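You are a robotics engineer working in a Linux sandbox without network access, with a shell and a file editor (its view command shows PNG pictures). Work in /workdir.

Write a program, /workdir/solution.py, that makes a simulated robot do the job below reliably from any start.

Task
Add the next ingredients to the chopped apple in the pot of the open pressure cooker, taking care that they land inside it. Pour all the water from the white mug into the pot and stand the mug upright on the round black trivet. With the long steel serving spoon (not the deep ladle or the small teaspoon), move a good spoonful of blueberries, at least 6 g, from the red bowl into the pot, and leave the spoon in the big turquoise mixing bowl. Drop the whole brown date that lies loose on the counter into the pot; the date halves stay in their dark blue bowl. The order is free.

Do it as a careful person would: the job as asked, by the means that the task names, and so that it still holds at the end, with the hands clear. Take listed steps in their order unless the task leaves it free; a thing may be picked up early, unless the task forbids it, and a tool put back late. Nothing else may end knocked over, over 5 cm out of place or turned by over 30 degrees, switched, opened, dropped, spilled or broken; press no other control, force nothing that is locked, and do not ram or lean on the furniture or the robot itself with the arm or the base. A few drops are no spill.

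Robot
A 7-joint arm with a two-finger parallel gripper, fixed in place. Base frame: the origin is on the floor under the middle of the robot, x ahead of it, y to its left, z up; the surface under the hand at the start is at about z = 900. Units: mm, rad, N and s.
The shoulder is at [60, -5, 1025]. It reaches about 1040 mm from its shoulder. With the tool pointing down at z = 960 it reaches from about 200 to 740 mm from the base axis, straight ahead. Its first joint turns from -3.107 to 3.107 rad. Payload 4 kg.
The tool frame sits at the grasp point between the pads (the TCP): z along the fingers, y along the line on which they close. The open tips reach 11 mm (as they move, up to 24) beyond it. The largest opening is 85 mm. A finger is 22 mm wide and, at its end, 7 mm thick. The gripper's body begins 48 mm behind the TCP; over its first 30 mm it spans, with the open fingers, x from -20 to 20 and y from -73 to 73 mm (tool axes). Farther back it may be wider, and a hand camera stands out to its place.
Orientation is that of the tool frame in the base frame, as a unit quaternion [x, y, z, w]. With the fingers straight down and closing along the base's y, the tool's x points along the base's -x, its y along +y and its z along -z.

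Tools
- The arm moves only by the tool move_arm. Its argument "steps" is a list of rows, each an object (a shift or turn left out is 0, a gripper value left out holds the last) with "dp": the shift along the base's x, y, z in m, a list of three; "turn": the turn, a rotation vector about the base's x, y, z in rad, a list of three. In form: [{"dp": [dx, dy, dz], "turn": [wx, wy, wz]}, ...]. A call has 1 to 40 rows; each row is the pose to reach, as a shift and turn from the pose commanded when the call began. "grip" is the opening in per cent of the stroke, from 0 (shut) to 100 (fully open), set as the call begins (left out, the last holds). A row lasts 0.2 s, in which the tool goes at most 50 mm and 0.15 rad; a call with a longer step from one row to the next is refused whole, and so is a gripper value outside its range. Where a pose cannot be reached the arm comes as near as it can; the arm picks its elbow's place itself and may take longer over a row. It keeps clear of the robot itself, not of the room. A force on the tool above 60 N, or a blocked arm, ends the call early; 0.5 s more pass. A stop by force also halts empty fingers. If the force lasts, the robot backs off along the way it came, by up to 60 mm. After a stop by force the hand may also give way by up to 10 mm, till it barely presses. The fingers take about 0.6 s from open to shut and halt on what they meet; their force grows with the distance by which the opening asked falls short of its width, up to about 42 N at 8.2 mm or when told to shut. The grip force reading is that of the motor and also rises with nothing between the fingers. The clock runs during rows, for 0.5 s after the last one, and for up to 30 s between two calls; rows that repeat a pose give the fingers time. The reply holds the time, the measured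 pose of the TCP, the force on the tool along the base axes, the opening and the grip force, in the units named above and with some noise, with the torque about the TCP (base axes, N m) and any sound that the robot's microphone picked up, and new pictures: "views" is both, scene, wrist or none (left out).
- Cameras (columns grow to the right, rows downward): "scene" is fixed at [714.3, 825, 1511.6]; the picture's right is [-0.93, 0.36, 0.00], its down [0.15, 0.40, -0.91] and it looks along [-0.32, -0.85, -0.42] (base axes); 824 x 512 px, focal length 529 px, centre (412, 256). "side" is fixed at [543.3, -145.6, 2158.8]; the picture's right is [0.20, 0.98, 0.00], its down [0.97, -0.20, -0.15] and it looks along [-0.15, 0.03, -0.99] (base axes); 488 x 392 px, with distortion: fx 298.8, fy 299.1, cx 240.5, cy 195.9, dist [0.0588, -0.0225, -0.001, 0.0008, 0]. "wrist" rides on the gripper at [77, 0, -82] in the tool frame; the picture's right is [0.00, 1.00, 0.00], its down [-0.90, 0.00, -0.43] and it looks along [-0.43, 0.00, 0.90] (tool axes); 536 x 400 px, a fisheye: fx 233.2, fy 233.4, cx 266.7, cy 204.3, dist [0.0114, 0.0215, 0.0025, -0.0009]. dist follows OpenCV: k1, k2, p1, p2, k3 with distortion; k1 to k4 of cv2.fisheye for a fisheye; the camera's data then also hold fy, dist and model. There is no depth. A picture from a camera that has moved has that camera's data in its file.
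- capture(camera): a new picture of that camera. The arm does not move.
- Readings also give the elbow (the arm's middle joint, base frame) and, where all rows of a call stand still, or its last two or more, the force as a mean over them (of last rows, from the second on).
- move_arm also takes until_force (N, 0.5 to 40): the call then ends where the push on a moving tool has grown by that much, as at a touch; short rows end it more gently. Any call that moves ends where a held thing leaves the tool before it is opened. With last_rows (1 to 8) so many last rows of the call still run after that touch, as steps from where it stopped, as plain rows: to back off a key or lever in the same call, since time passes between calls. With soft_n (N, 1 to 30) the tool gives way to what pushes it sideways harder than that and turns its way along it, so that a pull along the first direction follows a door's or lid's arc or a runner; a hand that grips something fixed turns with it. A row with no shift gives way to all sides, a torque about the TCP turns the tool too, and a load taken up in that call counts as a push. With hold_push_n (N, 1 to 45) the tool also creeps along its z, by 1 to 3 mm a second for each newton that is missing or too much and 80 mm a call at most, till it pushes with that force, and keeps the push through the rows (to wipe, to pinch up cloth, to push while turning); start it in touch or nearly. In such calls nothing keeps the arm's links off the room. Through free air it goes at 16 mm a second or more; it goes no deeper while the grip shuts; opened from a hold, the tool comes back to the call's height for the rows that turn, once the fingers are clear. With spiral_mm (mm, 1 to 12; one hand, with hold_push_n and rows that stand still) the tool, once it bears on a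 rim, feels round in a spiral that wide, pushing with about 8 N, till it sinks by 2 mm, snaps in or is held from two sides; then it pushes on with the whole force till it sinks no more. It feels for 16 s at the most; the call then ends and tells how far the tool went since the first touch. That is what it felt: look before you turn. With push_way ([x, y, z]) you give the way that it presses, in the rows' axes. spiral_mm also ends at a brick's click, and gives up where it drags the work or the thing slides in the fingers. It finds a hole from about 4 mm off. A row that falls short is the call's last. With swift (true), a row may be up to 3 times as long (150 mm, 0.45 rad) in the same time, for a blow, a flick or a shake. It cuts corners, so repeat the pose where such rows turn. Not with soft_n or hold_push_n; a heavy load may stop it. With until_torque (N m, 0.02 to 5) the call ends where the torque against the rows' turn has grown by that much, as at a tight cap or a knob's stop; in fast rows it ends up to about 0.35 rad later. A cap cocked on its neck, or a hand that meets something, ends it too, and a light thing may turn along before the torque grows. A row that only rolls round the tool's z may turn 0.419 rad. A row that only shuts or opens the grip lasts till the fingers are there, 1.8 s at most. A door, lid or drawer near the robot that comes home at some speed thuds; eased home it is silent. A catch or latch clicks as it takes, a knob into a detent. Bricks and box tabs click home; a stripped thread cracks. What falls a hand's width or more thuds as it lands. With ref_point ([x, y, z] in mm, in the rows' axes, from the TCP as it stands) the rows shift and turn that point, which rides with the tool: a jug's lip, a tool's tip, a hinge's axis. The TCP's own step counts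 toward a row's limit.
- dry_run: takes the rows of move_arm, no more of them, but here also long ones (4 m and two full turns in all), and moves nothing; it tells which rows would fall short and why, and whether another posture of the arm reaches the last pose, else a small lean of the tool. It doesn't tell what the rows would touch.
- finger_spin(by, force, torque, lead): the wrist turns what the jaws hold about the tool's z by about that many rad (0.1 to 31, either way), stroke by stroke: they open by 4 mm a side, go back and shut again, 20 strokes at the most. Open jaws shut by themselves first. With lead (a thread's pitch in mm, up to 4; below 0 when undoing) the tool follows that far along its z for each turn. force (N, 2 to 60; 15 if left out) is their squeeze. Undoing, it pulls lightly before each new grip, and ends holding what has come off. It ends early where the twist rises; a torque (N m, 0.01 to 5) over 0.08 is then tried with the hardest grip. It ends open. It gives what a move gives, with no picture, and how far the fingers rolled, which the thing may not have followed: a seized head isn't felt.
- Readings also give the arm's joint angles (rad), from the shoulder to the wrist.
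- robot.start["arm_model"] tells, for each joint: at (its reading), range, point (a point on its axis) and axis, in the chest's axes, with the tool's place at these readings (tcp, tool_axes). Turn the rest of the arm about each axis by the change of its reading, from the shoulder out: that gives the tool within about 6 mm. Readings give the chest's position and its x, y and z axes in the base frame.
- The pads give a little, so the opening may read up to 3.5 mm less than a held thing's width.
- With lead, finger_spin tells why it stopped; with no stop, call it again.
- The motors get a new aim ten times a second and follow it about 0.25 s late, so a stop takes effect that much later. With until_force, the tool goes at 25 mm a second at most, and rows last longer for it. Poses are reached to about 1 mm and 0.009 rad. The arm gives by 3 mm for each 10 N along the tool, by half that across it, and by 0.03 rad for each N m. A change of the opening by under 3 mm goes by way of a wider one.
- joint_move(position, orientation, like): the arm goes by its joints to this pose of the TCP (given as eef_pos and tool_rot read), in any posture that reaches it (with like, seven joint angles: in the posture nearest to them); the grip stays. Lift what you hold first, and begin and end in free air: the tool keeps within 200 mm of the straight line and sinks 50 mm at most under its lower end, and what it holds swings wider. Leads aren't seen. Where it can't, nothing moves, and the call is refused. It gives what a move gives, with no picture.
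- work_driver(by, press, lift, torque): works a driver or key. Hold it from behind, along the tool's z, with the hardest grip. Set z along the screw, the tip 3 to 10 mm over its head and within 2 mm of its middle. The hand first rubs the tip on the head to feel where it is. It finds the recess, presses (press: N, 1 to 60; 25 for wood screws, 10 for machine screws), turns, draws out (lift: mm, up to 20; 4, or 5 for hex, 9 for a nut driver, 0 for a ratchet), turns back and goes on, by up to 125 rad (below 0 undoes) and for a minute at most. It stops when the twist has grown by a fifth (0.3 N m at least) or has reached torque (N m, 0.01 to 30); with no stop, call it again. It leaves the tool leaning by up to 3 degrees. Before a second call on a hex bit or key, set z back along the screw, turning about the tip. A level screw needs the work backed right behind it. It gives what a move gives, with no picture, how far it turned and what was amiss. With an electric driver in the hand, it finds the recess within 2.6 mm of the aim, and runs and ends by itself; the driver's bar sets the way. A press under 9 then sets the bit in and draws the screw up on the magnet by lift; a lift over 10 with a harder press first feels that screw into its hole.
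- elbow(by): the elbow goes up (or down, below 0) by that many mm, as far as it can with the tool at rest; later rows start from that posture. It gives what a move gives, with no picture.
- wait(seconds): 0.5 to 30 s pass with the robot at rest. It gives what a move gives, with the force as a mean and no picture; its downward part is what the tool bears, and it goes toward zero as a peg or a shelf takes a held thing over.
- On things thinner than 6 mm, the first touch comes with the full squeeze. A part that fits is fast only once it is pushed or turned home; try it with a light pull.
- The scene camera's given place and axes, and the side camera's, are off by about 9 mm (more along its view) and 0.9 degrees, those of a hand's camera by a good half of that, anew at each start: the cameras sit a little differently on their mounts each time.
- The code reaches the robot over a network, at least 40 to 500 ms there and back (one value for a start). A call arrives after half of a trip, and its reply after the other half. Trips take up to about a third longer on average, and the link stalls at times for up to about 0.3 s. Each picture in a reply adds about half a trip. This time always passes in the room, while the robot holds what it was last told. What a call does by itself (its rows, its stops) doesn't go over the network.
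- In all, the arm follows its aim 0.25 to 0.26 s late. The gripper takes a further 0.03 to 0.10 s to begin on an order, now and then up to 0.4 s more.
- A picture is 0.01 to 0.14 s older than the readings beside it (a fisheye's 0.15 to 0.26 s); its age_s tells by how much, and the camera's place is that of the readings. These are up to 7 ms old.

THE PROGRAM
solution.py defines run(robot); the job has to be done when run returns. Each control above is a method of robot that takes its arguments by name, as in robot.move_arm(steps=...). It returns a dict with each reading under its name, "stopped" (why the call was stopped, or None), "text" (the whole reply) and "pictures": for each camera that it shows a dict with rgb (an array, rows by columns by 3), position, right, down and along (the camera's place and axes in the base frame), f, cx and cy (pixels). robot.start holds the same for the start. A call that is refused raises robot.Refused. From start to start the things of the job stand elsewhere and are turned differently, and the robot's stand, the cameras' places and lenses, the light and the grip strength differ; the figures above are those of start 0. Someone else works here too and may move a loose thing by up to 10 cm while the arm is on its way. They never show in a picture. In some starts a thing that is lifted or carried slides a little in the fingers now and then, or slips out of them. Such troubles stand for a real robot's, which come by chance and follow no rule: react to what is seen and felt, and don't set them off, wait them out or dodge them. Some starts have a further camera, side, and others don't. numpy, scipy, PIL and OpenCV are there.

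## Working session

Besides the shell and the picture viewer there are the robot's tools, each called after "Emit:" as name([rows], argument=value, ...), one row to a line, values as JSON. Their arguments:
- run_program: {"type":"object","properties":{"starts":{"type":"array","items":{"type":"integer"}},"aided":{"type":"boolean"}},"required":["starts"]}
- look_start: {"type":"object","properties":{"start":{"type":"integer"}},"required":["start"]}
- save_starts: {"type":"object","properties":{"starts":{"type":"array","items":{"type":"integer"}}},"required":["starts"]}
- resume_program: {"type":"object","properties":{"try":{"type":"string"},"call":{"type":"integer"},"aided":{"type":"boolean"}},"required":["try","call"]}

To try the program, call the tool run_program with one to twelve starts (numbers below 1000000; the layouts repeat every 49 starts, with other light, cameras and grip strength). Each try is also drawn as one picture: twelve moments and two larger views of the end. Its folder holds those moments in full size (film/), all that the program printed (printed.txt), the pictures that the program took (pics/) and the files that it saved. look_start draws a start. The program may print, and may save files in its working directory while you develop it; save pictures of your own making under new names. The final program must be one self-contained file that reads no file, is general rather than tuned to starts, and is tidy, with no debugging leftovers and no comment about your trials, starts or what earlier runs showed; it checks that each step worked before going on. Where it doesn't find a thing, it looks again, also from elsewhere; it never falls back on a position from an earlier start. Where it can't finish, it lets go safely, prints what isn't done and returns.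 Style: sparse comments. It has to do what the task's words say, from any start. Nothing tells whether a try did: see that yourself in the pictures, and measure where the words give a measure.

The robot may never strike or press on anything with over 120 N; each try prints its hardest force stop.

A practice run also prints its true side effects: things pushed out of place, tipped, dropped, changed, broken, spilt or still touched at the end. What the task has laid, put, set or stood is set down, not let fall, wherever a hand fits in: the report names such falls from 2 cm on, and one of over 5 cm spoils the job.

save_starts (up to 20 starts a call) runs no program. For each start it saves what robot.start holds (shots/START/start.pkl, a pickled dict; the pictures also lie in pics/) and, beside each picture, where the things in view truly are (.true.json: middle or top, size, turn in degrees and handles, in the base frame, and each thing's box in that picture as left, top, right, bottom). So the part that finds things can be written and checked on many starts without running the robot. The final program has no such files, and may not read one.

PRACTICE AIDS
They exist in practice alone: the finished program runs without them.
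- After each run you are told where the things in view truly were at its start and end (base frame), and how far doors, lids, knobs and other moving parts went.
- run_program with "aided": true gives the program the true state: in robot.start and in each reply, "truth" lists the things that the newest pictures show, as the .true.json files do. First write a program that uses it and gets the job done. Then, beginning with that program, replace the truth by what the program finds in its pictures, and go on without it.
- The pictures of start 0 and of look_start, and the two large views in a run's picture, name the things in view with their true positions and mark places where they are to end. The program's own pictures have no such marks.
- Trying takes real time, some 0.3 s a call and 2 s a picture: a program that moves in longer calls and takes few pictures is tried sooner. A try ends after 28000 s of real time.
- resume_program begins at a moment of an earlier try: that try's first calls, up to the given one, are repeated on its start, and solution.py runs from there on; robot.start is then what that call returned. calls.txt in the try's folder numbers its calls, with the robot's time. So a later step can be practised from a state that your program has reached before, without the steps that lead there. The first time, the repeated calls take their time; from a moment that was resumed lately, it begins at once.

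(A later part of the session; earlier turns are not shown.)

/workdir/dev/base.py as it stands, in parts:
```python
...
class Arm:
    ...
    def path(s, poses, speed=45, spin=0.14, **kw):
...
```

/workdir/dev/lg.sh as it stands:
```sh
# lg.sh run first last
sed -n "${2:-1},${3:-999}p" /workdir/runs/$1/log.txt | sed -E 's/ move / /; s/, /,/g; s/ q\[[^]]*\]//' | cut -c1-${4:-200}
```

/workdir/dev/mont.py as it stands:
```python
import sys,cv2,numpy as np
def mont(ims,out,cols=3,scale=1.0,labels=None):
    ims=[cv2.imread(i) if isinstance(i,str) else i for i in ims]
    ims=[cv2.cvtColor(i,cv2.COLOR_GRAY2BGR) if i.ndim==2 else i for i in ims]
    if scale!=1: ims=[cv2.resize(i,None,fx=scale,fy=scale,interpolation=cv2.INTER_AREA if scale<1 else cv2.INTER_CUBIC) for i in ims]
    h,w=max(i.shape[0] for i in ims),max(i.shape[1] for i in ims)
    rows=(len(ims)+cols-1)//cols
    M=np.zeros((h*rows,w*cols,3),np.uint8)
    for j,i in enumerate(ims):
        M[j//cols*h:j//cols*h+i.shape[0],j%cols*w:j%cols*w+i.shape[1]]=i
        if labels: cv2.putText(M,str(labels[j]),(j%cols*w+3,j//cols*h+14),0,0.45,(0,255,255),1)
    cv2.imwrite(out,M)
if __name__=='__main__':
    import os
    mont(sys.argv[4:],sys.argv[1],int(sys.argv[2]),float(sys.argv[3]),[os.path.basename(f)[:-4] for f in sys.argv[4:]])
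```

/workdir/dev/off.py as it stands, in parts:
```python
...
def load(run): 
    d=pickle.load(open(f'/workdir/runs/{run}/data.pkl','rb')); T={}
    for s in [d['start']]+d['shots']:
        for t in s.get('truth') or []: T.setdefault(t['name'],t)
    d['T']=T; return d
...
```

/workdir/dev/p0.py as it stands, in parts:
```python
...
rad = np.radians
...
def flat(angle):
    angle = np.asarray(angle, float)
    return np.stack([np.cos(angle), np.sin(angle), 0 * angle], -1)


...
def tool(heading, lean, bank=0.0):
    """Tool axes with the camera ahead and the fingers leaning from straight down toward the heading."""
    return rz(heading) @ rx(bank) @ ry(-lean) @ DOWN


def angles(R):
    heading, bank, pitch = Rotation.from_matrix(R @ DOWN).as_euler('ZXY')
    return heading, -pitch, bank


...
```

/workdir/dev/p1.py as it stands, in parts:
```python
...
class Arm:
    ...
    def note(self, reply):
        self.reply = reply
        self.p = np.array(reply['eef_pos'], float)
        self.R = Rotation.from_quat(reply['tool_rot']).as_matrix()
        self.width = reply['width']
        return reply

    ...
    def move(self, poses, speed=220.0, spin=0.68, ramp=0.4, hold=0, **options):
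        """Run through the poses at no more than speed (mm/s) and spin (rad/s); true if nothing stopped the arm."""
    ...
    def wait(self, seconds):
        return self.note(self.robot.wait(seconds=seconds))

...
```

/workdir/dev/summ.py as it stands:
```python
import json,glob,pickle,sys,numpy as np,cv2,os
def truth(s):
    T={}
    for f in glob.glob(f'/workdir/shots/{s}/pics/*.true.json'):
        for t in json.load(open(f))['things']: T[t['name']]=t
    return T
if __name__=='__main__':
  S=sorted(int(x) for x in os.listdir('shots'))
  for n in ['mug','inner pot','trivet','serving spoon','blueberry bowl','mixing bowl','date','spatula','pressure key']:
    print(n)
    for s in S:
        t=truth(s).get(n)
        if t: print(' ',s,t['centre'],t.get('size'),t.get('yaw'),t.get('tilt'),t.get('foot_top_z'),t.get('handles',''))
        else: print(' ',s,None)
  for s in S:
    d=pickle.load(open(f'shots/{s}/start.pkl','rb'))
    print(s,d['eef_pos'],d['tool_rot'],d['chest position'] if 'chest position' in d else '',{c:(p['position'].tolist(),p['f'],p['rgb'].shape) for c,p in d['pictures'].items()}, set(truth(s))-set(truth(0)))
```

```bash
cd /workdir; ls runs; grep -E "SEEN|HELD|TROUBLE|calib" runs/012_start0/log.txt | cut -c1-170; echo; grep -E "SEEN|HELD|TROUBLE|calib" runs/012_start4/log.txt | cut -c1-170; cat dev/sh.py dev/zoom.py dev/off.py dev/c9.py
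```

```text
003_start0
004_start0
004_start14
004_start2
004_start27
004_start31
004_start37
004_start5
004_start6
004_start7
004_start9
005_start10
006_start7
007_start7
008_start0
009_start9
010_start9
011_start9
012_start0
012_start4
calib 1206 [ 0.000e+00  2.000e-03 -1.200e-02  3.090e-01  3.412e+00  4.710e-01]
SEEN  mug [ 309.  -467.9  900. ] yaw 186 score 0.81 err [-1.9  2.4] dyaw 1
SEEN  date [ 345.  -203.9  900. ] yaw 150 score 0.56 err [ 1.  -0.9] dyaw -4
SEEN  spoon [ 270.  -251.9  900. ] yaw 268 score 0.84 err [ 0.  -1.9] dyaw -2
SEEN  trivet [390.  -29.9 900. ] yaw 0 score 0.89 err [0.  0.1] dyaw 90
SEEN  red bowl [492.  282.1 900. ] yaw 0 score 0.86 err [-1.  -1.9] dyaw 93
SEEN  mixing bowl [282.  141.1 900. ] yaw 0 score 0.85 err [2.  1.1] dyaw 90
SEEN  pot [ 783.  -149.9  900. ] yaw 300 score 0.92 err [1.  0.1] dyaw -3
SEEN find date date [ 343.7 -202.8  900. ] yaw 152 score 0.86 err [-0.3  0.2] dyaw -2
SEEN find date date [ 343.6 -202.9  900. ] yaw 151 score 0.65 err [-0.4  0.1] dyaw -3
SEEN take date date [ 344.7 -203.4  900. ] yaw 151 score 0.49 err [ 0.7 -0.4] dyaw -3
SEEN take date date [ 341.1 -202.4  900. ] yaw 150 score 0.52 err [-2.9  0.6] dyaw -4
SEEN near pot pot [ 781.4 -150.8  900. ] yaw 300 score 0.86 err [-0.6 -0.8] dyaw -3
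SEEN find spoon spoon [ 269.7 -250.9  900. ] yaw 270 score 0.78 err [-0.3 -0.9] dyaw 0
SEEN find spoon spoon [ 269.5 -250.6  900. ] yaw 270 score 0.66 err [-0.5 -0.6] dyaw 0
SEEN take spoon spoon [ 269.3 -251.   900. ] yaw 271 score 0.62 err [-0.7 -1. ] dyaw 1
SEEN take spoon spoon [ 269.4 -251.3  900. ] yaw 270 score 0.61 err [-0.6 -1.3] dyaw 0
HELD take spoon spoon score 0.52 [ 0.8 -7.  -2.9] true-model (tool) [-0.1 -0.2 -0.4] dtilt 1
SEEN near red bowl red bowl [492.  284.3 900. ] yaw 0 score 0.84 err [-1.   0.3] dyaw 93
HELD scoop spoon score 0.41 [ 2.6 -7.9 -3.8] true-model (tool) [-0.5 -0.5 -0.7] dtilt 0
HELD scoop spoon score 0.23 [-0.6 -4.1  3.3] true-model (tool) [-0.4  0.2 -1. ] dtilt 2
SEEN near pot pot [ 781.3 -150.9  900. ] yaw 300 score 0.85 err [-0.7 -0.9] dyaw -3
HELD tip spoon score 0.20 [ 2.1 -7.4 -1.1] true-model (tool) [-0.8 -0.1 -0.4] dtilt 6
HELD tip spoon score 0.11 [ 2.9 -7.6  7. ] true-model (tool) [-1.   0.   0.1] dtilt 1
HELD tip spoon score 0.46 [ 0.8 -9.   5. ] true-model (tool) [-1.4  0.1 -0.6] dtilt 6
SEEN near mixing bowl mixing bowl [279.  138.8 900. ] yaw 0 score 0.78 err [-1.  -1.2] dyaw 90
HELD lay spoon score 0.71 [-3.2 -2.2 18.5] true-model (tool) [-2.  -0.5 -0.2] dtilt 10
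SEEN find mug mug [ 310.  -470.1  900. ] yaw 184 score 0.63 err [-0.9  0.3] dyaw -1
SEEN find mug mug [ 310.9 -469.6  900. ] yaw 184 score 0.66 err [0.  0.8] dyaw -1
SEEN take mug mug [ 311.4 -469.3  900. ] yaw 184 score 0.49 err [0.5 1.1] dyaw -1
SEEN take mug mug [ 310.2 -469.9  900. ] yaw 184 score 0.79 err [-0.8  0.5] dyaw -1
HELD take mug mug score 0.48 [-1.1  2.1  0.5] true-model (tool) [-0.5 -1.  -0.2] dtilt -0
SEEN near pot pot [ 782.1 -150.2  900. ] yaw 300 score 0.70 err [ 0.1 -0.2] dyaw -3
HELD pour mug score 0.56 [-1.7  1.6 -1.4] true-model (tool) [-0.1 -0.6 -0.6] dtilt -0
HELD pour mug score 0.01 [ 6.7  7.8 -1.4] true-model (tool) [-0.6 -1.1  0.2] dtilt -0
SEEN near trivet trivet [390.2 -25.3 900. ] yaw 0 score 0.93 err [0.2 4.7] dyaw 90
HELD stand mug score 0.68 [-1.9  2.9  1.3] true-model (tool) [ 0.1 -1.  -0.3] dtilt -0

calib 1009 [-8.000e-03  1.000e-03 -6.000e-03 -3.593e+00 -9.570e-01  3.435e+00]
SEEN  mug [ 479.9 -435.1  900. ] yaw 108 score 0.82 err [-3.3  3.9] dyaw -1
SEEN  date [ 416.9 -282.1  900. ] yaw 135 score 0.60 err [-0.1 -0.1] dyaw -4
SEEN  spoon [ 305.9 -273.1  900. ] yaw 72 score 0.78 err [1.9 3.9] dyaw 1
SEEN  trivet [440.9 -30.1 900. ] yaw 0 score 0.88 err [ 0.9 -0.1] dyaw 90
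SEEN  red bowl [572.9 293.9 900. ] yaw 0 score 0.85 err [-1.1 -0.1] dyaw 16
SEEN  mixing bowl [329.9 140.9 900. ] yaw 0 score 0.98 err [-0.1  0.9] dyaw 90
SEEN  pot [ 830.9 -150.1  900. ] yaw 302 score 0.93 err [-1.1 -0.1] dyaw -1
SEEN find date date [ 415.9 -280.5  900. ] yaw 140 score 0.84 err [-1.1  1.5] dyaw 1
SEEN find date date [ 416.  -280.7  900. ] yaw 138 score 0.64 err [-1.   1.3] dyaw -1
SEEN take date date [ 415.4 -280.   900. ] yaw 138 score 0.57 err [-1.6  2. ] dyaw -1
SEEN take date date [ 414.7 -279.4  900. ] yaw 139 score 0.62 err [-2.3  2.6] dyaw 0
SEEN near pot pot [ 832. -150.  900.] yaw 302 score 0.84 err [ 0. -0.] dyaw -1
SEEN find spoon spoon [ 304.1 -275.2  900. ] yaw 71 score 0.72 err [0.1 1.8] dyaw -0
SEEN find spoon spoon [ 304.8 -275.5  900. ] yaw 71 score 0.58 err [0.8 1.5] dyaw -0
SEEN take spoon spoon [ 304.3 -275.4  900. ] yaw 72 score 0.03 err [-44.7  73.6] dyaw 17
TROUBLE the spoon was moved
SEEN find spoon spoon [ 351.4 -349.5  900. ] yaw 55 score 0.90 err [0.4 1.5] dyaw 1
SEEN find spoon spoon [ 351.9 -349.8  900. ] yaw 54 score 0.70 err [0.9 1.2] dyaw 0
SEEN take spoon spoon [ 351.8 -350.3  900. ] yaw 54 score 0.70 err [0.8 0.7] dyaw 0
SEEN take spoon spoon [ 351.7 -350.3  900. ] yaw 54 score 0.60 err [0.7 0.7] dyaw 0
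HELD take spoon spoon score 0.76 [ 1.  -3.  -0.4] true-model (tool) [-1.6 -0.3 -1.1] dtilt -0
SEEN near red bowl red bowl [572.7 295.3 900. ] yaw 0 score 0.91 err [-1.3  1.3] dyaw 16
HELD scoop spoon score 0.47 [ 8.8 -5.3 -7.2] true-model (tool) [-2.1  0.5 -0.8] dtilt 1
HELD scoop spoon score 0.25 [ 1.6  6.1 -2.7] true-model (tool) [-1.7  0.1 -0.7] dtilt 2
SEEN near pot pot [ 831.6 -149.9  900. ] yaw 302 score 0.81 err [-0.4  0.1] dyaw -1
HELD tip spoon score 0.25 [-2.4  7.2  0.6] true-model (tool) [-1.9  0.2 -1.1] dtilt 4
HELD tip spoon score 0.02 [ 0.4 13.4 -3.1] true-model (tool) [-1.6  0.2 -1.4] dtilt -3
HELD tip spoon score 0.42 [ 0.7  1.2 -5.2] true-model (tool) [-1.3  0.3 -0.7] dtilt 3
SEEN near mixing bowl mixing bowl [328.2 139.9 900. ] yaw 0 score 0.62 err [-1.8 -0.1] dyaw 90
HELD lay spoon score 0.65 [ 4.  -2.6 -8.2] true-model (tool) [-1.   0.3 -1.1] dtilt -3
SEEN find mug mug [ 482.4 -437.4  900. ] yaw 108 score 0.77 err [-0.7  1.6] dyaw -1
SEEN find mug mug [ 484.3 -437.9  900. ] yaw 108 score 0.46 err [1.1 1.1] dyaw -1
SEEN take mug mug [ 483.5 -436.8  900. ] yaw 108 score 0.46 err [0.4 2.2] dyaw -1
SEEN take mug mug [ 482.6 -437.8  900. ] yaw 108 score 0.95 err [-0.6  1.2] dyaw -1
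HELD take mug mug score 0.76 [-0.6  2.8 -3.3] true-model (tool) [0.6 1.1 1.5] dtilt -0
SEEN near pot pot [ 831.7 -150.3  900. ] yaw 302 score 0.75 err [-0.3 -0.3] dyaw -1
HELD pour mug score 0.85 [-0.9  0.4  5.6] true-model (tool) [0.8 0.3 1.1] dtilt -0
HELD pour mug score 0.03 [2.8 4.7 0.4] true-model (tool) [0.9 0.8 1.3] dtilt -0
SEEN near trivet trivet [440.3 -29.  900. ] yaw 0 score 0.82 err [0.3 1. ] dyaw 90
HELD stand mug score 0.74 [-2.1  1.9 -0.3] true-model (tool) [0.8 0.6 1.3] dtilt -0
# sh.py run out cols scale call...   (call or a-b)
import sys,pickle; sys.path.insert(0,'/workdir/dev')
from mont import mont
import numpy as np
d=pickle.load(open(f'/workdir/runs/{sys.argv[1]}/data.pkl','rb'))
want=[]
for a in sys.argv[5:]:
    want+=list(range(int(a.split('-')[0]),int(a.split('-')[-1])+1))
S=[s for s in d['shots'] if s['call'] in want]
mont([np.ascontiguousarray(s['rgb'][...,::-1]) for s in S],'/workdir/v/'+sys.argv[2]+'.png',int(sys.argv[3]),float(sys.argv[4]),['%d %s'%(s['call'],s['tag']) for s in S])
# zoom.py out  run:call ...
import sys,pickle; sys.path.insert(0,'/workdir/dev')
from mont import mont
import numpy as np
ims=[];L=[]
for a in sys.argv[2:]:
    run,c=a.split(':'); d=pickle.load(open(f'/workdir/runs/{run}/data.pkl','rb'))
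    s=[s for s in d['shots'] if s['call']==int(c)][0]
    ims.append(np.ascontiguousarray(((s['rgb'][30:190,200:335,::-1]/255.)**0.55*255).astype('u1'))); L.append(a)
mont(ims,'/workdir/v/'+sys.argv[1]+'.png',4,3.2,L)
import sys,pickle,glob,time; sys.path.insert(0,'/workdir/dev')
from mont import mont
import os
for f in ['p0','p1','p2','p3','p4']:
    if os.path.exists(f'/workdir/dev/{f}.py'): exec(compile(open(f'/workdir/dev/{f}.py').read(),f,'exec'))
np.set_printoptions(precision=2,suppress=True,linewidth=170)
def load(run): 
    d=pickle.load(open(f'/workdir/runs/{run}/data.pkl','rb')); T={}
    for s in [d['start']]+d['shots']:
        for t in s.get('truth') or []: T.setdefault(t['name'],t)
    d['T']=T; return d
def bgr(rgb): return np.ascontiguousarray(np.clip(rgb,0,255).astype('u1')[...,::-1])
S4=[0,2,5,6,7,9,14,27,31,37]
exec(open('/workdir/dev/off.py').read())
from summ import truth
class Rb: pass
NAMES={'mug':'mug','spoon':'serving spoon','date':'date','trivet':'trivet','mixing bowl':'mixing bowl','red bowl':'blueberry bowl','pot':'inner pot'}
def room(s):
    rb=Rb(); rb.start=pickle.load(open(f'shots/{s}/start.pkl','rb')); A=Arm(rb); T=truth(s); R=Room(A)
    for n,tn in NAMES.items():
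        t=T[tn]; R.places[n]=Place(at(t['centre'],900)-(19*flat(rad(t['yaw'])) if n=='mug' else 0),rad(t['yaw']),1)
    return R
def d(R,plan,i=-1):
    if not plan: return '     NONE      '
    p,Q=plan.poses[i]; h,l,b=np.degrees(angles(Q))
    return 'c%4.1f h%4d l%3d'%(plan.cost,np.degrees(wrap(rad(h)-R.arm.azimuth(p))),l)
if __name__=='__main__':
  for s in range(39):
    R=room(s); t0=time.time(); o=f'{s:2d}'
    def L(n,pl): return Load(n,compose(inverse(frame(R.places[n])),pl.poses[-1]))
    a=R.take_date(); o+=' D '+d(R,a)
    if a: o+='|'+d(R,R.drop_date(L('date',a)))
    del R.places['date']
    a=R.take_spoon(); o+=' S '+d(R,a)
    if a: l=L('spoon',a); o+='|'+d(R,R.scoop(l))[:11]+'|'+d(R,R.tip_spoon(l),2)[:11]+'|'+d(R,R.lay_spoon(l))[:11]
    del R.places['spoon']
    a=R.take_mug(); o+=' M '+d(R,a)
    if a: l=L('mug',a); o+=' a%4d|'%np.degrees(angles(l.grip[1])[0])+d(R,R.pour(l),1)[:11]+'|'+d(R,R.stand_mug(l))[:11]
    print(o,'%.0fs'%(time.time()-t0))
```

```bash
cd /workdir; python3 - <<'E'
import pickle
for r in ['012_start0','012_start4']:
    d=pickle.load(open(f'runs/{r}/data.pkl','rb'))
    print([(s['call'],s['tag']) for s in d['shots'] if s['call']>40])
E
ls runs/012_start0; cat runs/012_start0/printed.txt; tail -3 runs/012_start0/calls.txt
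```

```text
[(41, 'find date'), (43, 'take date'), (45, 'take date'), (52, 'near pot'), (56, 'drop'), (61, 'find spoon'), (64, 'find spoon'), (66, 'take spoon'), (68, 'take spoon'), (71, 'take spoon'), (76, 'near red bowl'), (77, 'scoop'), (81, 'scoop'), (84, 'near pot'), (85, 'tip'), (88, 'tip'), (90, 'tip'), (95, 'near mixing bowl'), (96, 'lay'), (101, 'lay'), (106, 'find mug'), (111, 'find mug'), (113, 'take mug'), (115, 'take mug'), (118, 'take mug'), (121, 'near pot'), (122, 'pour'), (126, 'pour'), (135, 'near trivet'), (136, 'stand'), (138, 'stand'), (143, 'stand')]
[(41, 'find date'), (43, 'take date'), (45, 'take date'), (52, 'near pot'), (56, 'drop'), (62, 'find spoon'), (67, 'find spoon'), (69, 'take spoon'), (70, 'take spoon'), (78, 'find spoon'), (83, 'find spoon'), (85, 'take spoon'), (87, 'take spoon'), (90, 'take spoon'), (100, 'near red bowl'), (101, 'scoop'), (105, 'scoop'), (108, 'near pot'), (109, 'tip'), (112, 'tip'), (114, 'tip'), (119, 'near mixing bowl'), (120, 'lay'), (125, 'lay'), (130, 'find mug'), (136, 'find mug'), (138, 'take mug'), (140, 'take mug'), (143, 'take mug'), (146, 'near pot'), (147, 'pour'), (151, 'pour'), (158, 'near trivet'), (159, 'stand'), (161, 'stand'), (166, 'stand')]
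calls.txt
data.pkl
film
film.png
log.txt
pics
printed.txt
solution.py
141 275.9 s move_arm
142 279.1 s move_arm
143 279.2 s capture
```

```bash
cd /workdir; timeout 560 python3 dev/c9.py
```

```text
 0 D c 0.2 h   9 l  0|c31.1 h   0 l 35 S c 5.4 h -40 l 25|c 2.0 h -69|c 3.0 h   0|c 1.0 h -37 M c 6.5 h -86 l 55 a  26|c 3.5 h -11|c 2.0 h  60 1s
 1 D c 0.2 h  13 l  0|c31.1 h   0 l 35 S c 0.0 h 149 l 34|c 1.5 h -52|c 3.0 h   0|c 1.0 h -38 M c 4.2 h  81 l 55 a  -9|c 0.5 h -18|c 2.0 h  60 1s
 2 D c 8.9 h  78 l  0|c31.1 h   0 l 34 S c 5.0 h -38 l 25|c 2.0 h -69|c 3.5 h -16|c 0.5 h -18 M c 1.5 h   7 l 55 a   9|c 0.5 h  18|c 1.7 h  45 1s
 3 D c 1.9 h 107 l  0|c31.1 h   0 l 34 S c 3.0 h -25 l 29|c 1.5 h  54|c 3.0 h   0|c 1.0 h -37 M c10.3 h  44 l 50 a 180|c 0.5 h  18|c 2.0 h  60 1s
 4 D c 0.0 h  -2 l  0|c31.1 h   0 l 35 S c 0.0 h 120 l 35|c 2.0 h -68|c 3.0 h   0|c 0.5 h -18 M c10.8 h -25 l 50 a 180|c 5.0 h   3|c 1.5 h  45 1s
 5 D c 0.2 h -13 l  0|c31.1 h   0 l 34 S c 0.0 h 144 l 35|c 1.5 h  53|c 3.0 h   0|c 0.0 h   0 M c 3.0 h -26 l 55 a  -9|c 1.0 h -33|c 1.8 h  45 1s
 6 D c 2.0 h 114 l  0|c31.6 h   0 l 45 S c 0.0 h -43 l 35|c 1.5 h  53|c 3.0 h   0|c 0.5 h -18 M c 4.2 h -80 l 55 a   0|c 3.0 h  -3|c 1.5 h  45 1s
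 7 D c 0.5 h  25 l  0|c31.1 h   0 l 35 S c 0.5 h -37 l 35|c 1.5 h  54|c 3.0 h   0|c 1.0 h -38 M c 3.3 h  54 l 55 a  -9|c 0.5 h -18|c 2.0 h  60 1s
 8 D c 0.6 h -31 l  0|c31.1 h   0 l 34 S c10.7 h -21 l 19|c 2.0 h -70|c 3.0 h   0|c 1.0 h -37 M c 2.2 h  25 l 55 a   9|c 0.5 h  18|c 2.0 h  60 1s
 9 D c 4.5 h   5 l  0|c31.1 h   0 l 34 S c 0.0 h 119 l 35|c 1.5 h  53|c 3.0 h   0|c 0.5 h -18 M c 3.8 h -76 l 55 a   0|c 1.7 h -18|c 2.0 h  60 1s
10 D c 0.3 h -15 l  0|c31.1 h   0 l 35 S c 1.9 h-119 l 35|c 1.8 h  53|c 3.0 h   0|c 0.5 h -18 M c 1.6 h  12 l 55 a  -9|c 0.5 h -18|c 1.5 h  45 1s
11 D c 0.7 h -39 l  0|c31.1 h   0 l 35 S c 5.4 h -40 l 25|c 1.5 h  54|c 3.0 h   0|c 1.0 h -37 M c 2.8 h -40 l 55 a   9|c 0.5 h  18|c 2.0 h  60 1s
12 D c 3.7 h-107 l 14|c31.1 h   0 l 35 S c 0.0 h 129 l 34|c 2.0 h -68|c 3.0 h   0|c 0.5 h -18 M c 4.2 h  51 l 55 a   0|c 1.7 h -18|c 6.4 h  60 2s
13 D c 3.8 h -30 l  0|c31.1 h   0 l 34 S c 0.0 h -23 l 35|c 1.5 h  54|c 3.0 h   0|c 1.0 h -39 M c10.1 h  39 l 50 a 180|c 0.5 h -18|c 2.0 h  60 1s
14 D c 0.9 h -52 l  0|c31.1 h   0 l 35 S c 5.0 h 123 l 25|c 1.5 h  54|c 3.0 h   0|c 1.0 h -38 M c 6.8 h-102 l 55 a  26|c 2.8 h  18|c 2.0 h  60 1s
15 D c 0.6 h -32 l  0|c31.1 h   0 l 34 S c 5.4 h -40 l 25|c 1.5 h  54|c 3.0 h   0|c 1.0 h -37 M c 6.6 h  80 l 55 a -45|c 0.5 h -18|c 2.0 h  60 1s
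16 D c 5.2 h 108 l 15|c31.1 h   0 l 35 S c 0.0 h 124 l 34|c 1.5 h  53|c 3.0 h   0|c 0.5 h -18 M c 5.8 h  89 l 55 a -27|c 1.0 h -33|c 2.0 h  60 1s
17 D c 0.8 h -43 l  0|c31.1 h   0 l 34 S c 2.5 h 135 l 29|c 1.5 h  54|c 3.0 h   0|c 1.0 h -37 M c 3.7 h  68 l 55 a  -9|c 0.5 h -18|c 2.0 h  60 1s
18 D c 1.0 h  55 l  0|c31.1 h   0 l 35 S c 9.2 h 165 l 35|c 1.5 h  53|c 3.0 h   0|c 0.5 h -18 M c 3.8 h -32 l 55 a -26|c 1.0 h -33|c 2.0 h  60 1s
19 D c 1.3 h  77 l  0|c31.1 h   0 l 35 S c 2.4 h 142 l 34|c 1.5 h  53|c 3.0 h   0|c 0.5 h -18 M c 2.2 h -25 l 55 a   9|c 0.5 h  18|c 1.7 h  45 1s
20 D c 1.5 h -87 l  0|c31.1 h   0 l 34 S c 0.0 h 143 l 34|c 1.5 h  54|c 3.0 h   0|c 1.0 h -38 M c 1.7 h -11 l 55 a  -9|c 0.5 h -18|c 2.0 h  60 1s
21 D c 0.0 h   1 l  0|c31.1 h   0 l 34 S c 2.5 h 150 l 29|c 1.5 h -53|c 3.0 h   0|c 1.0 h -38 M c 1.9 h -14 l 55 a   9|c 0.5 h  18|c 2.0 h  60 1s
22 D c 0.3 h  19 l  0|c31.1 h   0 l 34 S c12.1 h -49 l 29|c 2.0 h -69|c 3.0 h   0|c 1.0 h -37 M c 9.0 h   6 l 50 a 180|c 0.5 h  18|c 2.0 h  60 1s
23 D c 0.7 h -38 l  0|c31.1 h   0 l 35 S c16.2 h -32 l 20|c 2.0 h -70|c 3.0 h   0|c 1.0 h -37 M c 1.9 h  16 l 55 a  -9|c 0.5 h -18|c 2.0 h  60 1s
24 D c 1.0 h  59 l  0|c31.1 h   0 l 35 S c 6.6 h -25 l 25|c 1.5 h  54|c 3.0 h   0|c 1.0 h -37 M c 4.1 h  78 l 55 a  -9|c 0.5 h -18|c 2.0 h  60 1s
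25 D c 0.7 h -39 l  0|c31.1 h   0 l 35 S c 0.4 h 150 l 35|c 1.5 h -52|c 3.0 h   0|c 0.5 h -18 M c 8.3 h -87 l 55 a  53|c 3.5 h -11|c 2.0 h  60 1s
26 D c 0.1 h   3 l  0|c31.1 h   0 l 34 S c 5.4 h -40 l 25|c 1.5 h  54|c 3.0 h   0|c 1.0 h -37 M c 4.1 h  78 l 55 a  -9|c 0.5 h -18|c 2.0 h  60 1s
27 D c 4.6 h 151 l 15|c31.1 h   0 l 35 S c10.0 h 169 l 35|c 1.5 h  54|c 3.0 h   0|c 1.0 h -38 M c 7.4 h -79 l 55 a  45|c 3.5 h -11|c 2.0 h  60 1s
28 D c 0.6 h -34 l  0|c31.1 h   0 l 35 S c13.0 h -45 l 24|c 2.5 h -84|c 3.0 h   0|c 1.0 h -37 M c 9.5 h  21 l 50 a 180|c 0.5 h  18|c 2.0 h  60 1s
29 D c 2.4 h -30 l 15|c31.1 h   0 l 34 S c 5.4 h -40 l 25|c 2.0 h -69|c 3.0 h   0|c 1.0 h -37 M c 9.1 h  92 l 55 a -53|c 0.5 h -18|c 7.2 h  60 1s
30 D c 1.4 h  78 l  0|c31.1 h   0 l 35 S c 0.0 h 124 l 35|c 1.5 h  53|c 3.0 h   0|c 0.5 h -18 M c10.7 h  22 l 50 a 180|c 5.0 h   3|c 1.5 h  45 1s
31 D c 1.2 h  71 l  0|c31.1 h   0 l 34 S c 0.0 h-147 l 35|c 1.5 h  53|c 3.0 h   0|c 0.5 h -18 M c 2.7 h -33 l 54 a  -9|c 1.0 h -33|c 2.0 h  60 1s
32 D c 0.8 h  45 l  0|c31.1 h   0 l 34 S c 0.0 h-129 l 35|c 1.5 h  53|c 3.0 h   0|c 0.5 h -18 M c 3.1 h -29 l 55 a -18|c 1.0 h -33|c 2.0 h  60 1s
33 D c 0.3 h -15 l  0|c31.1 h   0 l 34 S c 5.4 h -40 l 25|c 1.5 h  54|c 3.0 h   0|c 1.0 h -37 M c 9.8 h  28 l 50 a 180|c 0.5 h  18|c 2.0 h  60 1s
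34 D c 3.8 h 110 l 14|c31.1 h   0 l 35 S c 0.8 h-150 l 34|c 1.5 h  54|c 3.0 h   0|c 1.0 h -38 M c 2.6 h -36 l 55 a   8|c 0.5 h  18|c 2.0 h  60 1s
35 D c 0.9 h -51 l  0|c31.1 h   0 l 35 S c 0.0 h-134 l 34|c 1.5 h  54|c 3.0 h   0|c 1.0 h -38 M c 9.3 h -15 l 50 a 180|c 0.5 h  18|c 2.0 h  60 1s
36 D c 0.6 h  32 l  0|c31.1 h   0 l 34 S c 5.7 h 158 l 24|c 1.5 h  53|c 6.5 h -17|c 0.5 h -18 M c 3.1 h -54 l 55 a   9|c 0.5 h  18|c 1.5 h  45 1s
37 D c 1.1 h -62 l  0|c31.1 h   0 l 34 S c10.8 h 166 l 29|c 1.5 h  54|c 3.0 h   0|c 1.0 h -38 M c 3.7 h  58 l 55 a  -9|c 0.5 h -18|c 3.2 h  60 1s
38 D c 0.1 h  -4 l  0|c31.1 h   0 l 35 S c 0.0 h 145 l 35|c 1.5 h  54|c 3.0 h   0|c 1.0 h -38 M c 9.8 h -29 l 49 a 180|c 0.5 h  18|c 2.0 h  60 1s
```

```bash
cd /workdir; python3 dev/zoom.py z 012_start0:77 012_start0:81 012_start0:85 012_start0:90 012_start4:101 012_start4:105 012_start4:109 012_start4:114; python3 dev/sh.py 012_start0 a 4 0.8 52 56 76 81 84 88 90 95 101 126 135 143
```

```text
(no output)
```

View /workdir/v/z.png

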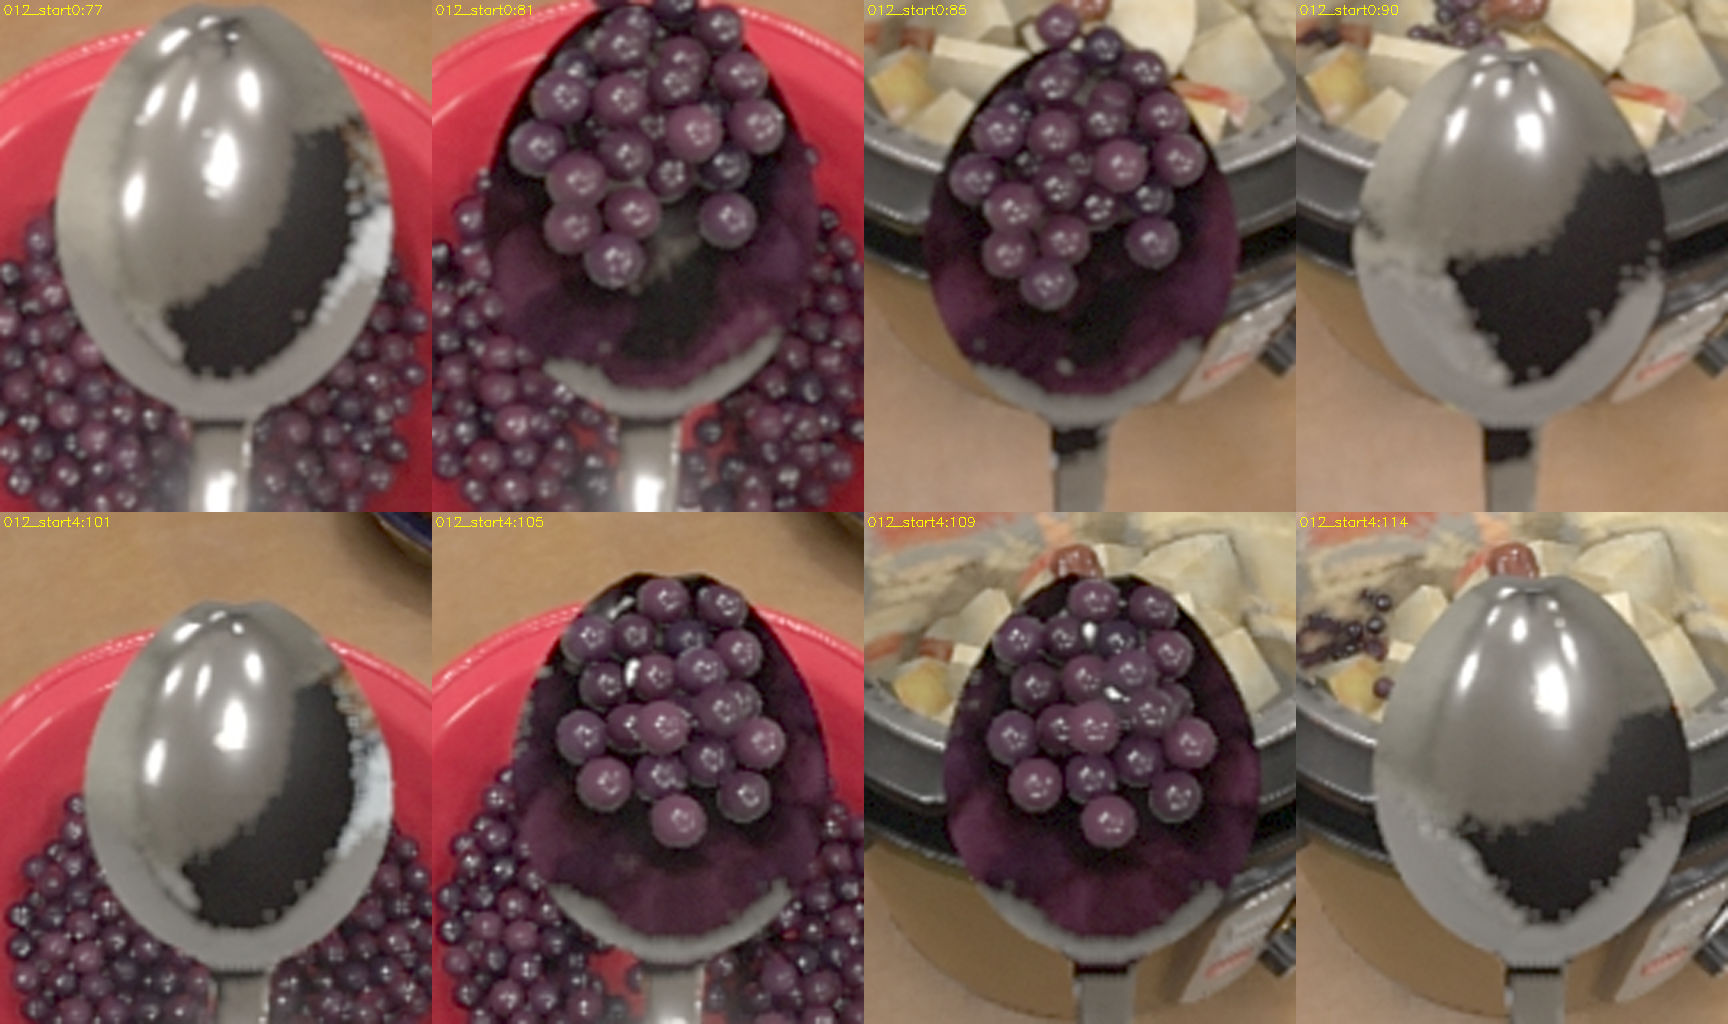

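View /workdir/v/a.png

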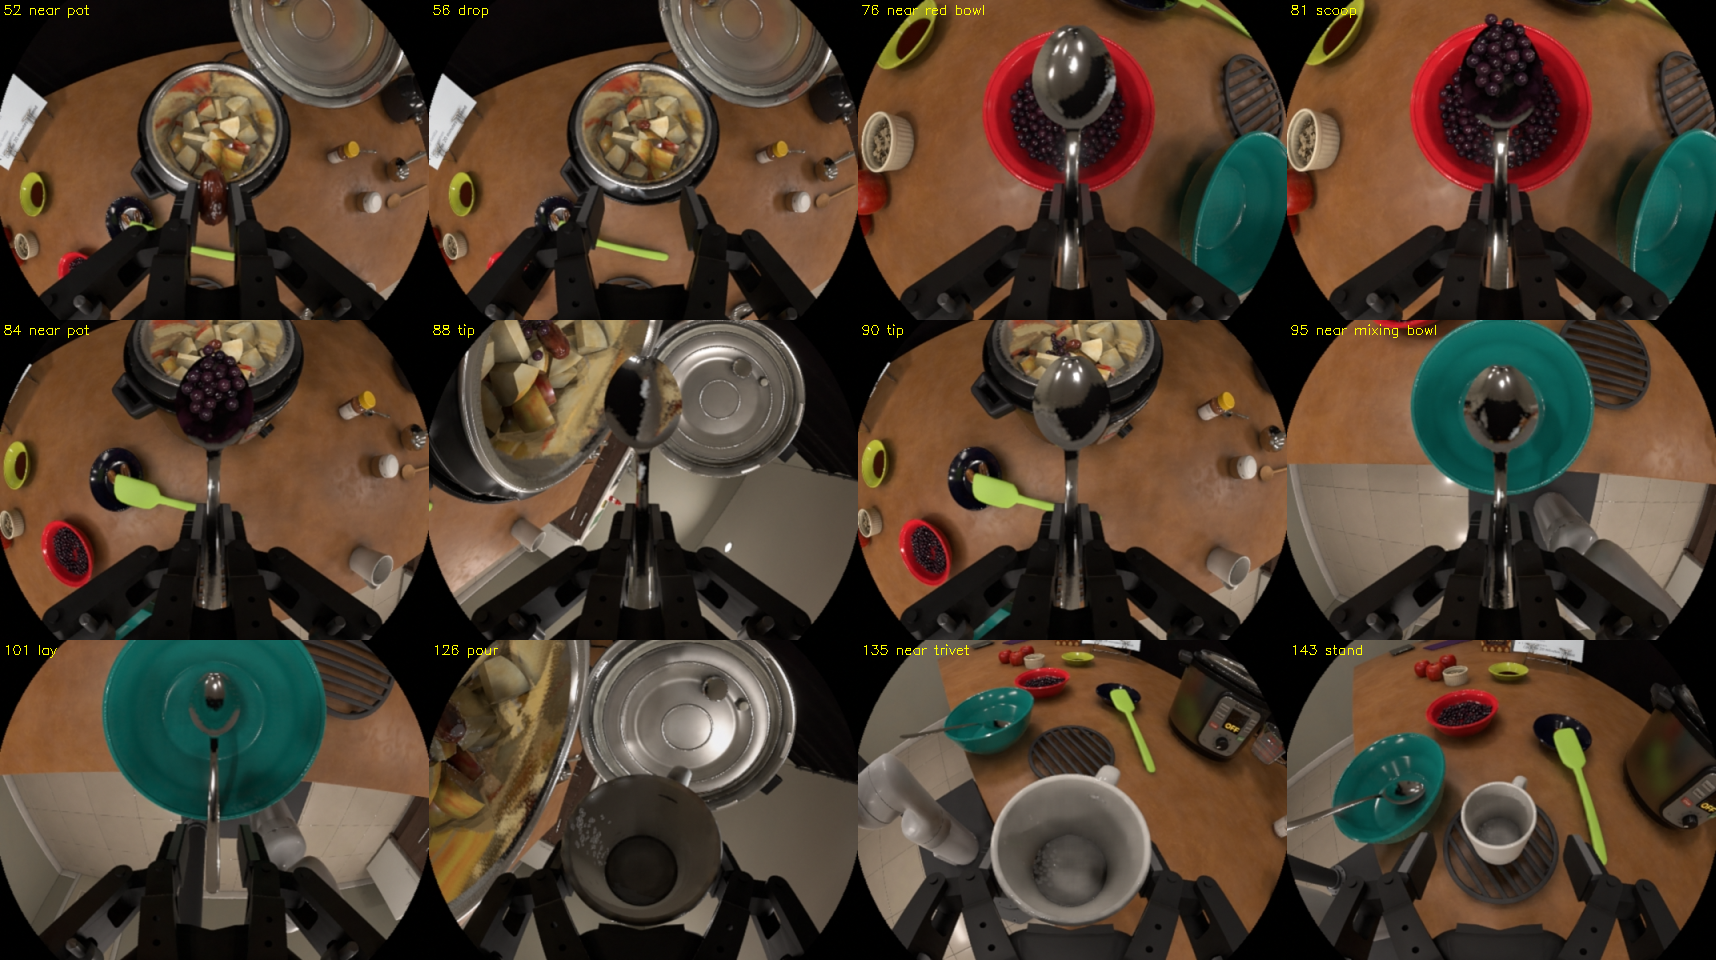

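```bash
cd /workdir; python3 - <<'E'
import sys,pickle; sys.path.insert(0,'dev')
from mont import mont
import numpy as np
ims=[];L=[]
for r,cs in [('012_start0',[118,122,126,136]),('012_start4',[143,147,151,159])]:
    d=pickle.load(open(f'runs/{r}/data.pkl','rb'))
    for s in d['shots']:
        if s['call'] in cs:
            ims.append(np.ascontiguousarray(((s['rgb'][150:370,157:377,::-1]/255.)**0.7*255).astype('u1'))); L.append('%s %d'%(r,s['call']))
mont(ims,'v/z.png',4,2,L)
E
sh dev/lg.sh 012_start0 1 999 230 | grep -A22 "HELD take mug" | cut -c1-200
```

```text
HELD take mug mug score 0.48 [-1.1  2.1  0.5] true-model (tool) [-0.5 -1.  -0.2] dtilt -0
  dry every row is in reach
  #120 t224 p[610.9,-116.1,1213.9] h-27 l55 b-0 F[-0.1,0.6,-3.2] M[0.02,0.04,-0.02] w77.0 f41.8 
SEEN near pot pot [ 782.1 -150.2  900. ] yaw 300 score 0.70 err [ 0.1 -0.2] dyaw -3
HELD pour mug score 0.56 [-1.7  1.6 -1.4] true-model (tool) [-0.1 -0.6 -0.6] dtilt -0
  #123 t230 p[741.2,-187.5,1223.4] h-26 l49 b-17 F[0.2,-0.2,-4.0] M[0.02,0.03,-0.03] w77.0 f42.1 
  #124 t239 p[760.5,-168.5,1212.8] h69 l-60 b-70 F[0.9,1.1,-2.7] M[0.1,0.0,-0.01] w77.0 f41.1 
  #125 t243 p[766.4,-163.0,1215.1] h89 l-82 b-65 F[-0.3,0.0,-2.5] M[0.1,-0.06,0.02] w77.0 f42.5 
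HELD pour mug score 0.01 [ 6.7  7.8 -1.4] true-model (tool) [-0.6 -1.1  0.2] dtilt -0
  #127 t250 p[610.9,-115.3,1214.3] h-27 l55 b-0 F[0.4,-0.1,-4.0] M[0.0,0.02,0.0] w77.0 f40.9 
  #128 join t254 p[572.3,-149.3,1199.3] h-18 l55 b-0 F[0.0,0.0,-2.7] M[0.07,0.02,0.02] w77.0 f41.5 
  #129 join t257 p[531.8,-178.3,1183.6] h-9 l55 b-0 F[0.0,0.5,-3.0] M[0.01,0.01,-0.02] w77.0 f41.9 
  #130 join t260 p[490.2,-202.7,1169.0] h1 l55 b0 F[0.2,0.7,-2.1] M[-0.01,0.03,0.01] w77.0 f41.3 
  #131 join t262 p[446.8,-221.2,1154.1] h9 l55 b-0 F[0.3,-0.6,-2.9] M[0.02,0.04,0.02] w77.0 f41.7 
  #132 join t264 p[362.3,-241.8,1124.2] h28 l55 b-0 F[0.1,0.6,-3.5] M[-0.02,0.04,-0.04] w77.0 f41.4 
  #133 join t266 p[244.2,-236.6,1079.7] h55 l55 b-0 F[0.0,-1.0,-2.6] M[-0.03,0.03,-0.01] w77.0 f41.1 
  #134 t267 p[244.5,-236.5,1078.8] h55 l55 b0 F[1.2,-0.6,-2.9] M[-0.02,0.03,-0.04] w77.0 f41.1 
SEEN near trivet trivet [390.2 -25.3 900. ] yaw 0 score 0.93 err [0.2 4.7] dyaw 90
HELD stand mug score 0.68 [-1.9  2.9  1.3] true-model (tool) [ 0.1 -1.  -0.3] dtilt -0
  #137 t272 p[388.4,-27.4,1002.6] h55 l55 b0 F[-0.8,0.0,-2.5] M[-0.07,0.04,0.03] w77.0 f41.9 
  #139 t274 p[388.4,-27.0,990.0] h55 l55 b-0 F[0.8,0.9,-2.6] M[-0.01,0.02,0.0] w77.0 f41.2 stopped in row 5: the force on the tool changed by as much as was asked; the commanded pose now lies on the r
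  #140 wait t275 p[388.4,-27.1,990.2] h55 l55 b-0 F[0.5,-0.3,-2.4] M[-0.06,0.01,-0.02] w77.0 f42.0 
  #141 t276 p[388.4,-27.2,990.3] h55 l55 b-0 F[0.4,-0.2,0.5] M[-0.02,-0.01,0.0] w85.3 f0.0 
```

View /workdir/v/z.png

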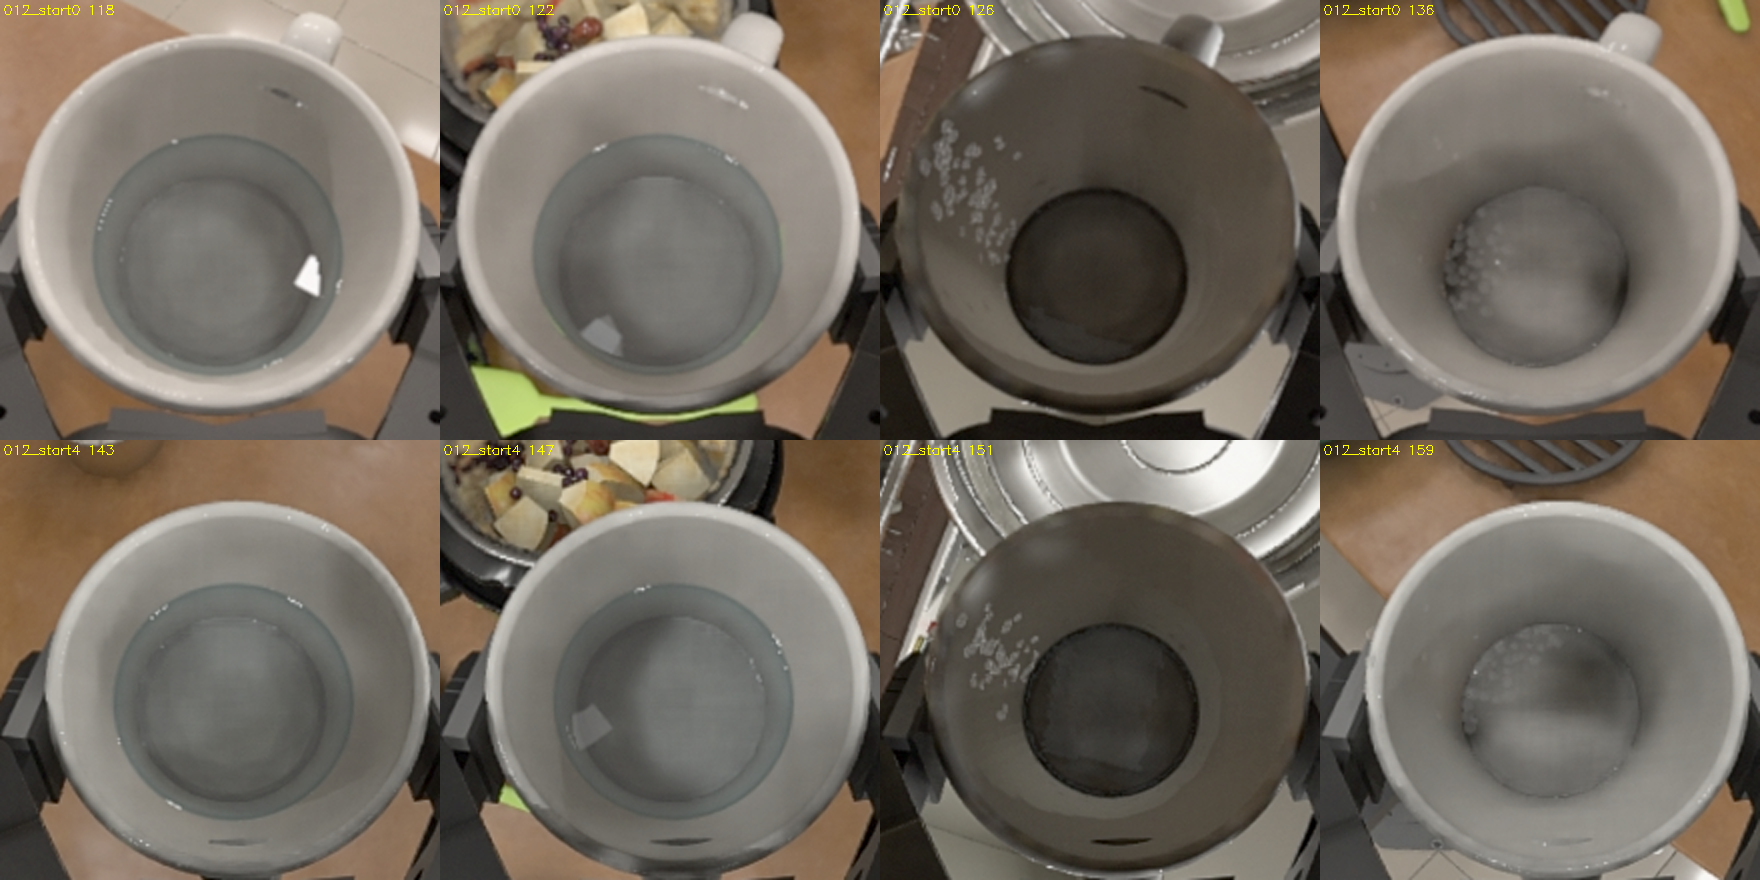

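```bash
cd /workdir
sh dev/lg.sh 012_start4 1 999 200 | grep -E "#10[2-7] "; python3 - <<'E'
import pickle
d=pickle.load(open('/workdir/runs/012_start4/data.pkl','rb'))
for t in d['start']['truth']: print(t['name'],t['centre'],t.get('size'))
E
cat dev/p0.py dev/p1.py > solution.py; cat >> solution.py <<'E'

def run(robot):
    robot.start.setdefault('arm_model', None)
    r = robot.start
    p = np.array(r['eef_pos']); R = Rotation.from_quat(r['tool_rot']).as_matrix()
    h, l, b = angles(R)
    print(p, np.degrees([h, l, b]), list(r))
E
sed -n 100,108p runs/012_start4/calls.txt; cat dev/t6.py | head -30
```

```text
  #102 t189 p[495.9,340.3,1057.2] h-30 l-23 b0 F[0.0,0.4,-0.4] M[0.0,0.02,-0.01] w10.4 f29.1 
  #103 t191 p[494.0,340.9,1031.1] h-30 l-23 b-0 F[0.5,-0.2,1.5] M[-0.01,-0.06,0.01] w10.4 f28.5 
  #104 t196 p[492.6,342.9,1010.6] h-30 l34 b0 F[0.4,-0.1,-0.4] M[0.03,0.04,-0.03] w10.4 f29.2 
  #107 t203 p[611.5,-107.4,1189.4] h-11 l35 b-0 F[0.5,-1.2,-0.8] M[0.01,0.04,0.0] w10.4 f29.2 
mug [477.0, -421.0, 947.0] [116.0, 78.0, 95.0]
inner pot [832.0, -150.0, 1056.0] [199.0, 199.0, 137.0]
trivet [440.0, -30.0, 909.0] [180.0, 180.0, 18.0]
serving spoon [304.0, -277.0, 911.0] [268.0, 57.0, 21.0]
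blueberry bowl [574.0, 294.0, 928.0] [177.0, 174.0, 55.0]
mixing bowl [330.0, 140.0, 943.0] [212.0, 209.0, 86.0]
date [417.0, -282.0, 910.0] [42.0, 25.0, 19.0]
spatula [617.0, -35.0, 927.0] [278.0, 54.0, 9.0]
pressure key [709.0, -186.0, 1053.0] None
steam key [709.0, -186.0, 1032.0] None
stop key [709.0, -186.0, 1004.0] None
minutes dial [719.0, -225.0, 976.0] None
apple piece [785.0, -176.0, 1057.0] [35.0, 36.0, 41.0]
apple piece [802.0, -95.0, 1050.0] [33.0, 35.0, 33.0]
apple piece [801.0, -144.0, 1055.0] [34.0, 44.0, 41.0]
apple piece [796.0, -199.0, 1041.0] [32.0, 39.0, 34.0]
100 185.3 s capture
101 185.5 s capture
102 189.1 s move_arm
103 191.1 s move_arm
104 195.8 s move_arm
105 195.9 s capture
106 196.3 s dry_run
107 203.3 s move_arm
108 203.4 s capture
def run(robot):
    robot = Spy(robot)
    try:
        c = Cook(robot); c.survey(); c.room.table = 900.0
        c.room.places = {n: p._replace(p=at(p.p, 900)) for n, p in c.room.places.items()}
        c.take('spoon', c.room.take_spoon, SPOON_OPENING, 0)
        poses = c.approach('red bowl', lambda: c.room.scoop(c.load)); h = angles(poses[0][1])[0]
        P = lambda steps: c.room.spoon_poses(c.load, 'red bowl', h, [(x, z, p, 0) for x, z, p in steps])
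        A = SCOOP[1:-2]
        C = [(-28, 45, 58), (-28, 9, 58), (5, 8, 44), (40, 9, 31), (54, 12, 26), (62, 22, 21), (68, 34, 15), (73, 48, 9)]
        D = [(-20, 45, 48), (-12, 9, 46), (20, 9, 35), (45, 10, 28), (56, 14, 24), (60, 22, 20), (62, 34, 14), (62, 48, 8)]
        for name, path, speed in [('C40', C, 40), ('A40', A, 40), ('C90', C, 90), ('D60', D, 60), ('C20', C, 20), ('D120', D, 120)]:
            robot.tag = name
            c.move(P(path[:1])); c.move(P(path[1:2]), 30); c.move(P(path[2:] + [(62, 68, 0), (50, 80, -4)]), speed, speed / 110)
            c.move(P([(45, 100, 0)]), 60, hold=2); c.picture()
            c.move(P([(40, 70, 5), (25, 45, 25), (10, 32, 45), (0, 32, 62)]), 60, 0.4, hold=2)
    except Trouble as trouble:
        print('Not done:', trouble)
    finally:
        robot.save()
```

```bash
cd /workdir; cat dev/p0.py dev/p1.py > solution.py; cat >> solution.py <<'E'

def run(robot):
    a = Arm.__new__(Arm); a.robot = robot; a.note(robot.wait(seconds=0.5))
    p, R = a.pose; h, l, b = angles(R)
    a.move([(p + [-150, 110, 0], R)], 80)
    robot.capture(camera='wrist')
    p = a.p
    a.move([(p - [0, 0, 5], tool(h, l - rad(30))), (p + [0, 0, 15], tool(h, l - rad(65)))], 40, 0.3, hold=5)
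    a.move([(p + [0, 0, 60] - 60 * flat(h), tool(h, l - rad(65))), (p + [0, 0, 100] - 100 * flat(h), tool(h, l))], 60, 0.4, hold=10)
    robot.capture(camera='wrist')
E
```

```text
(no output)
```

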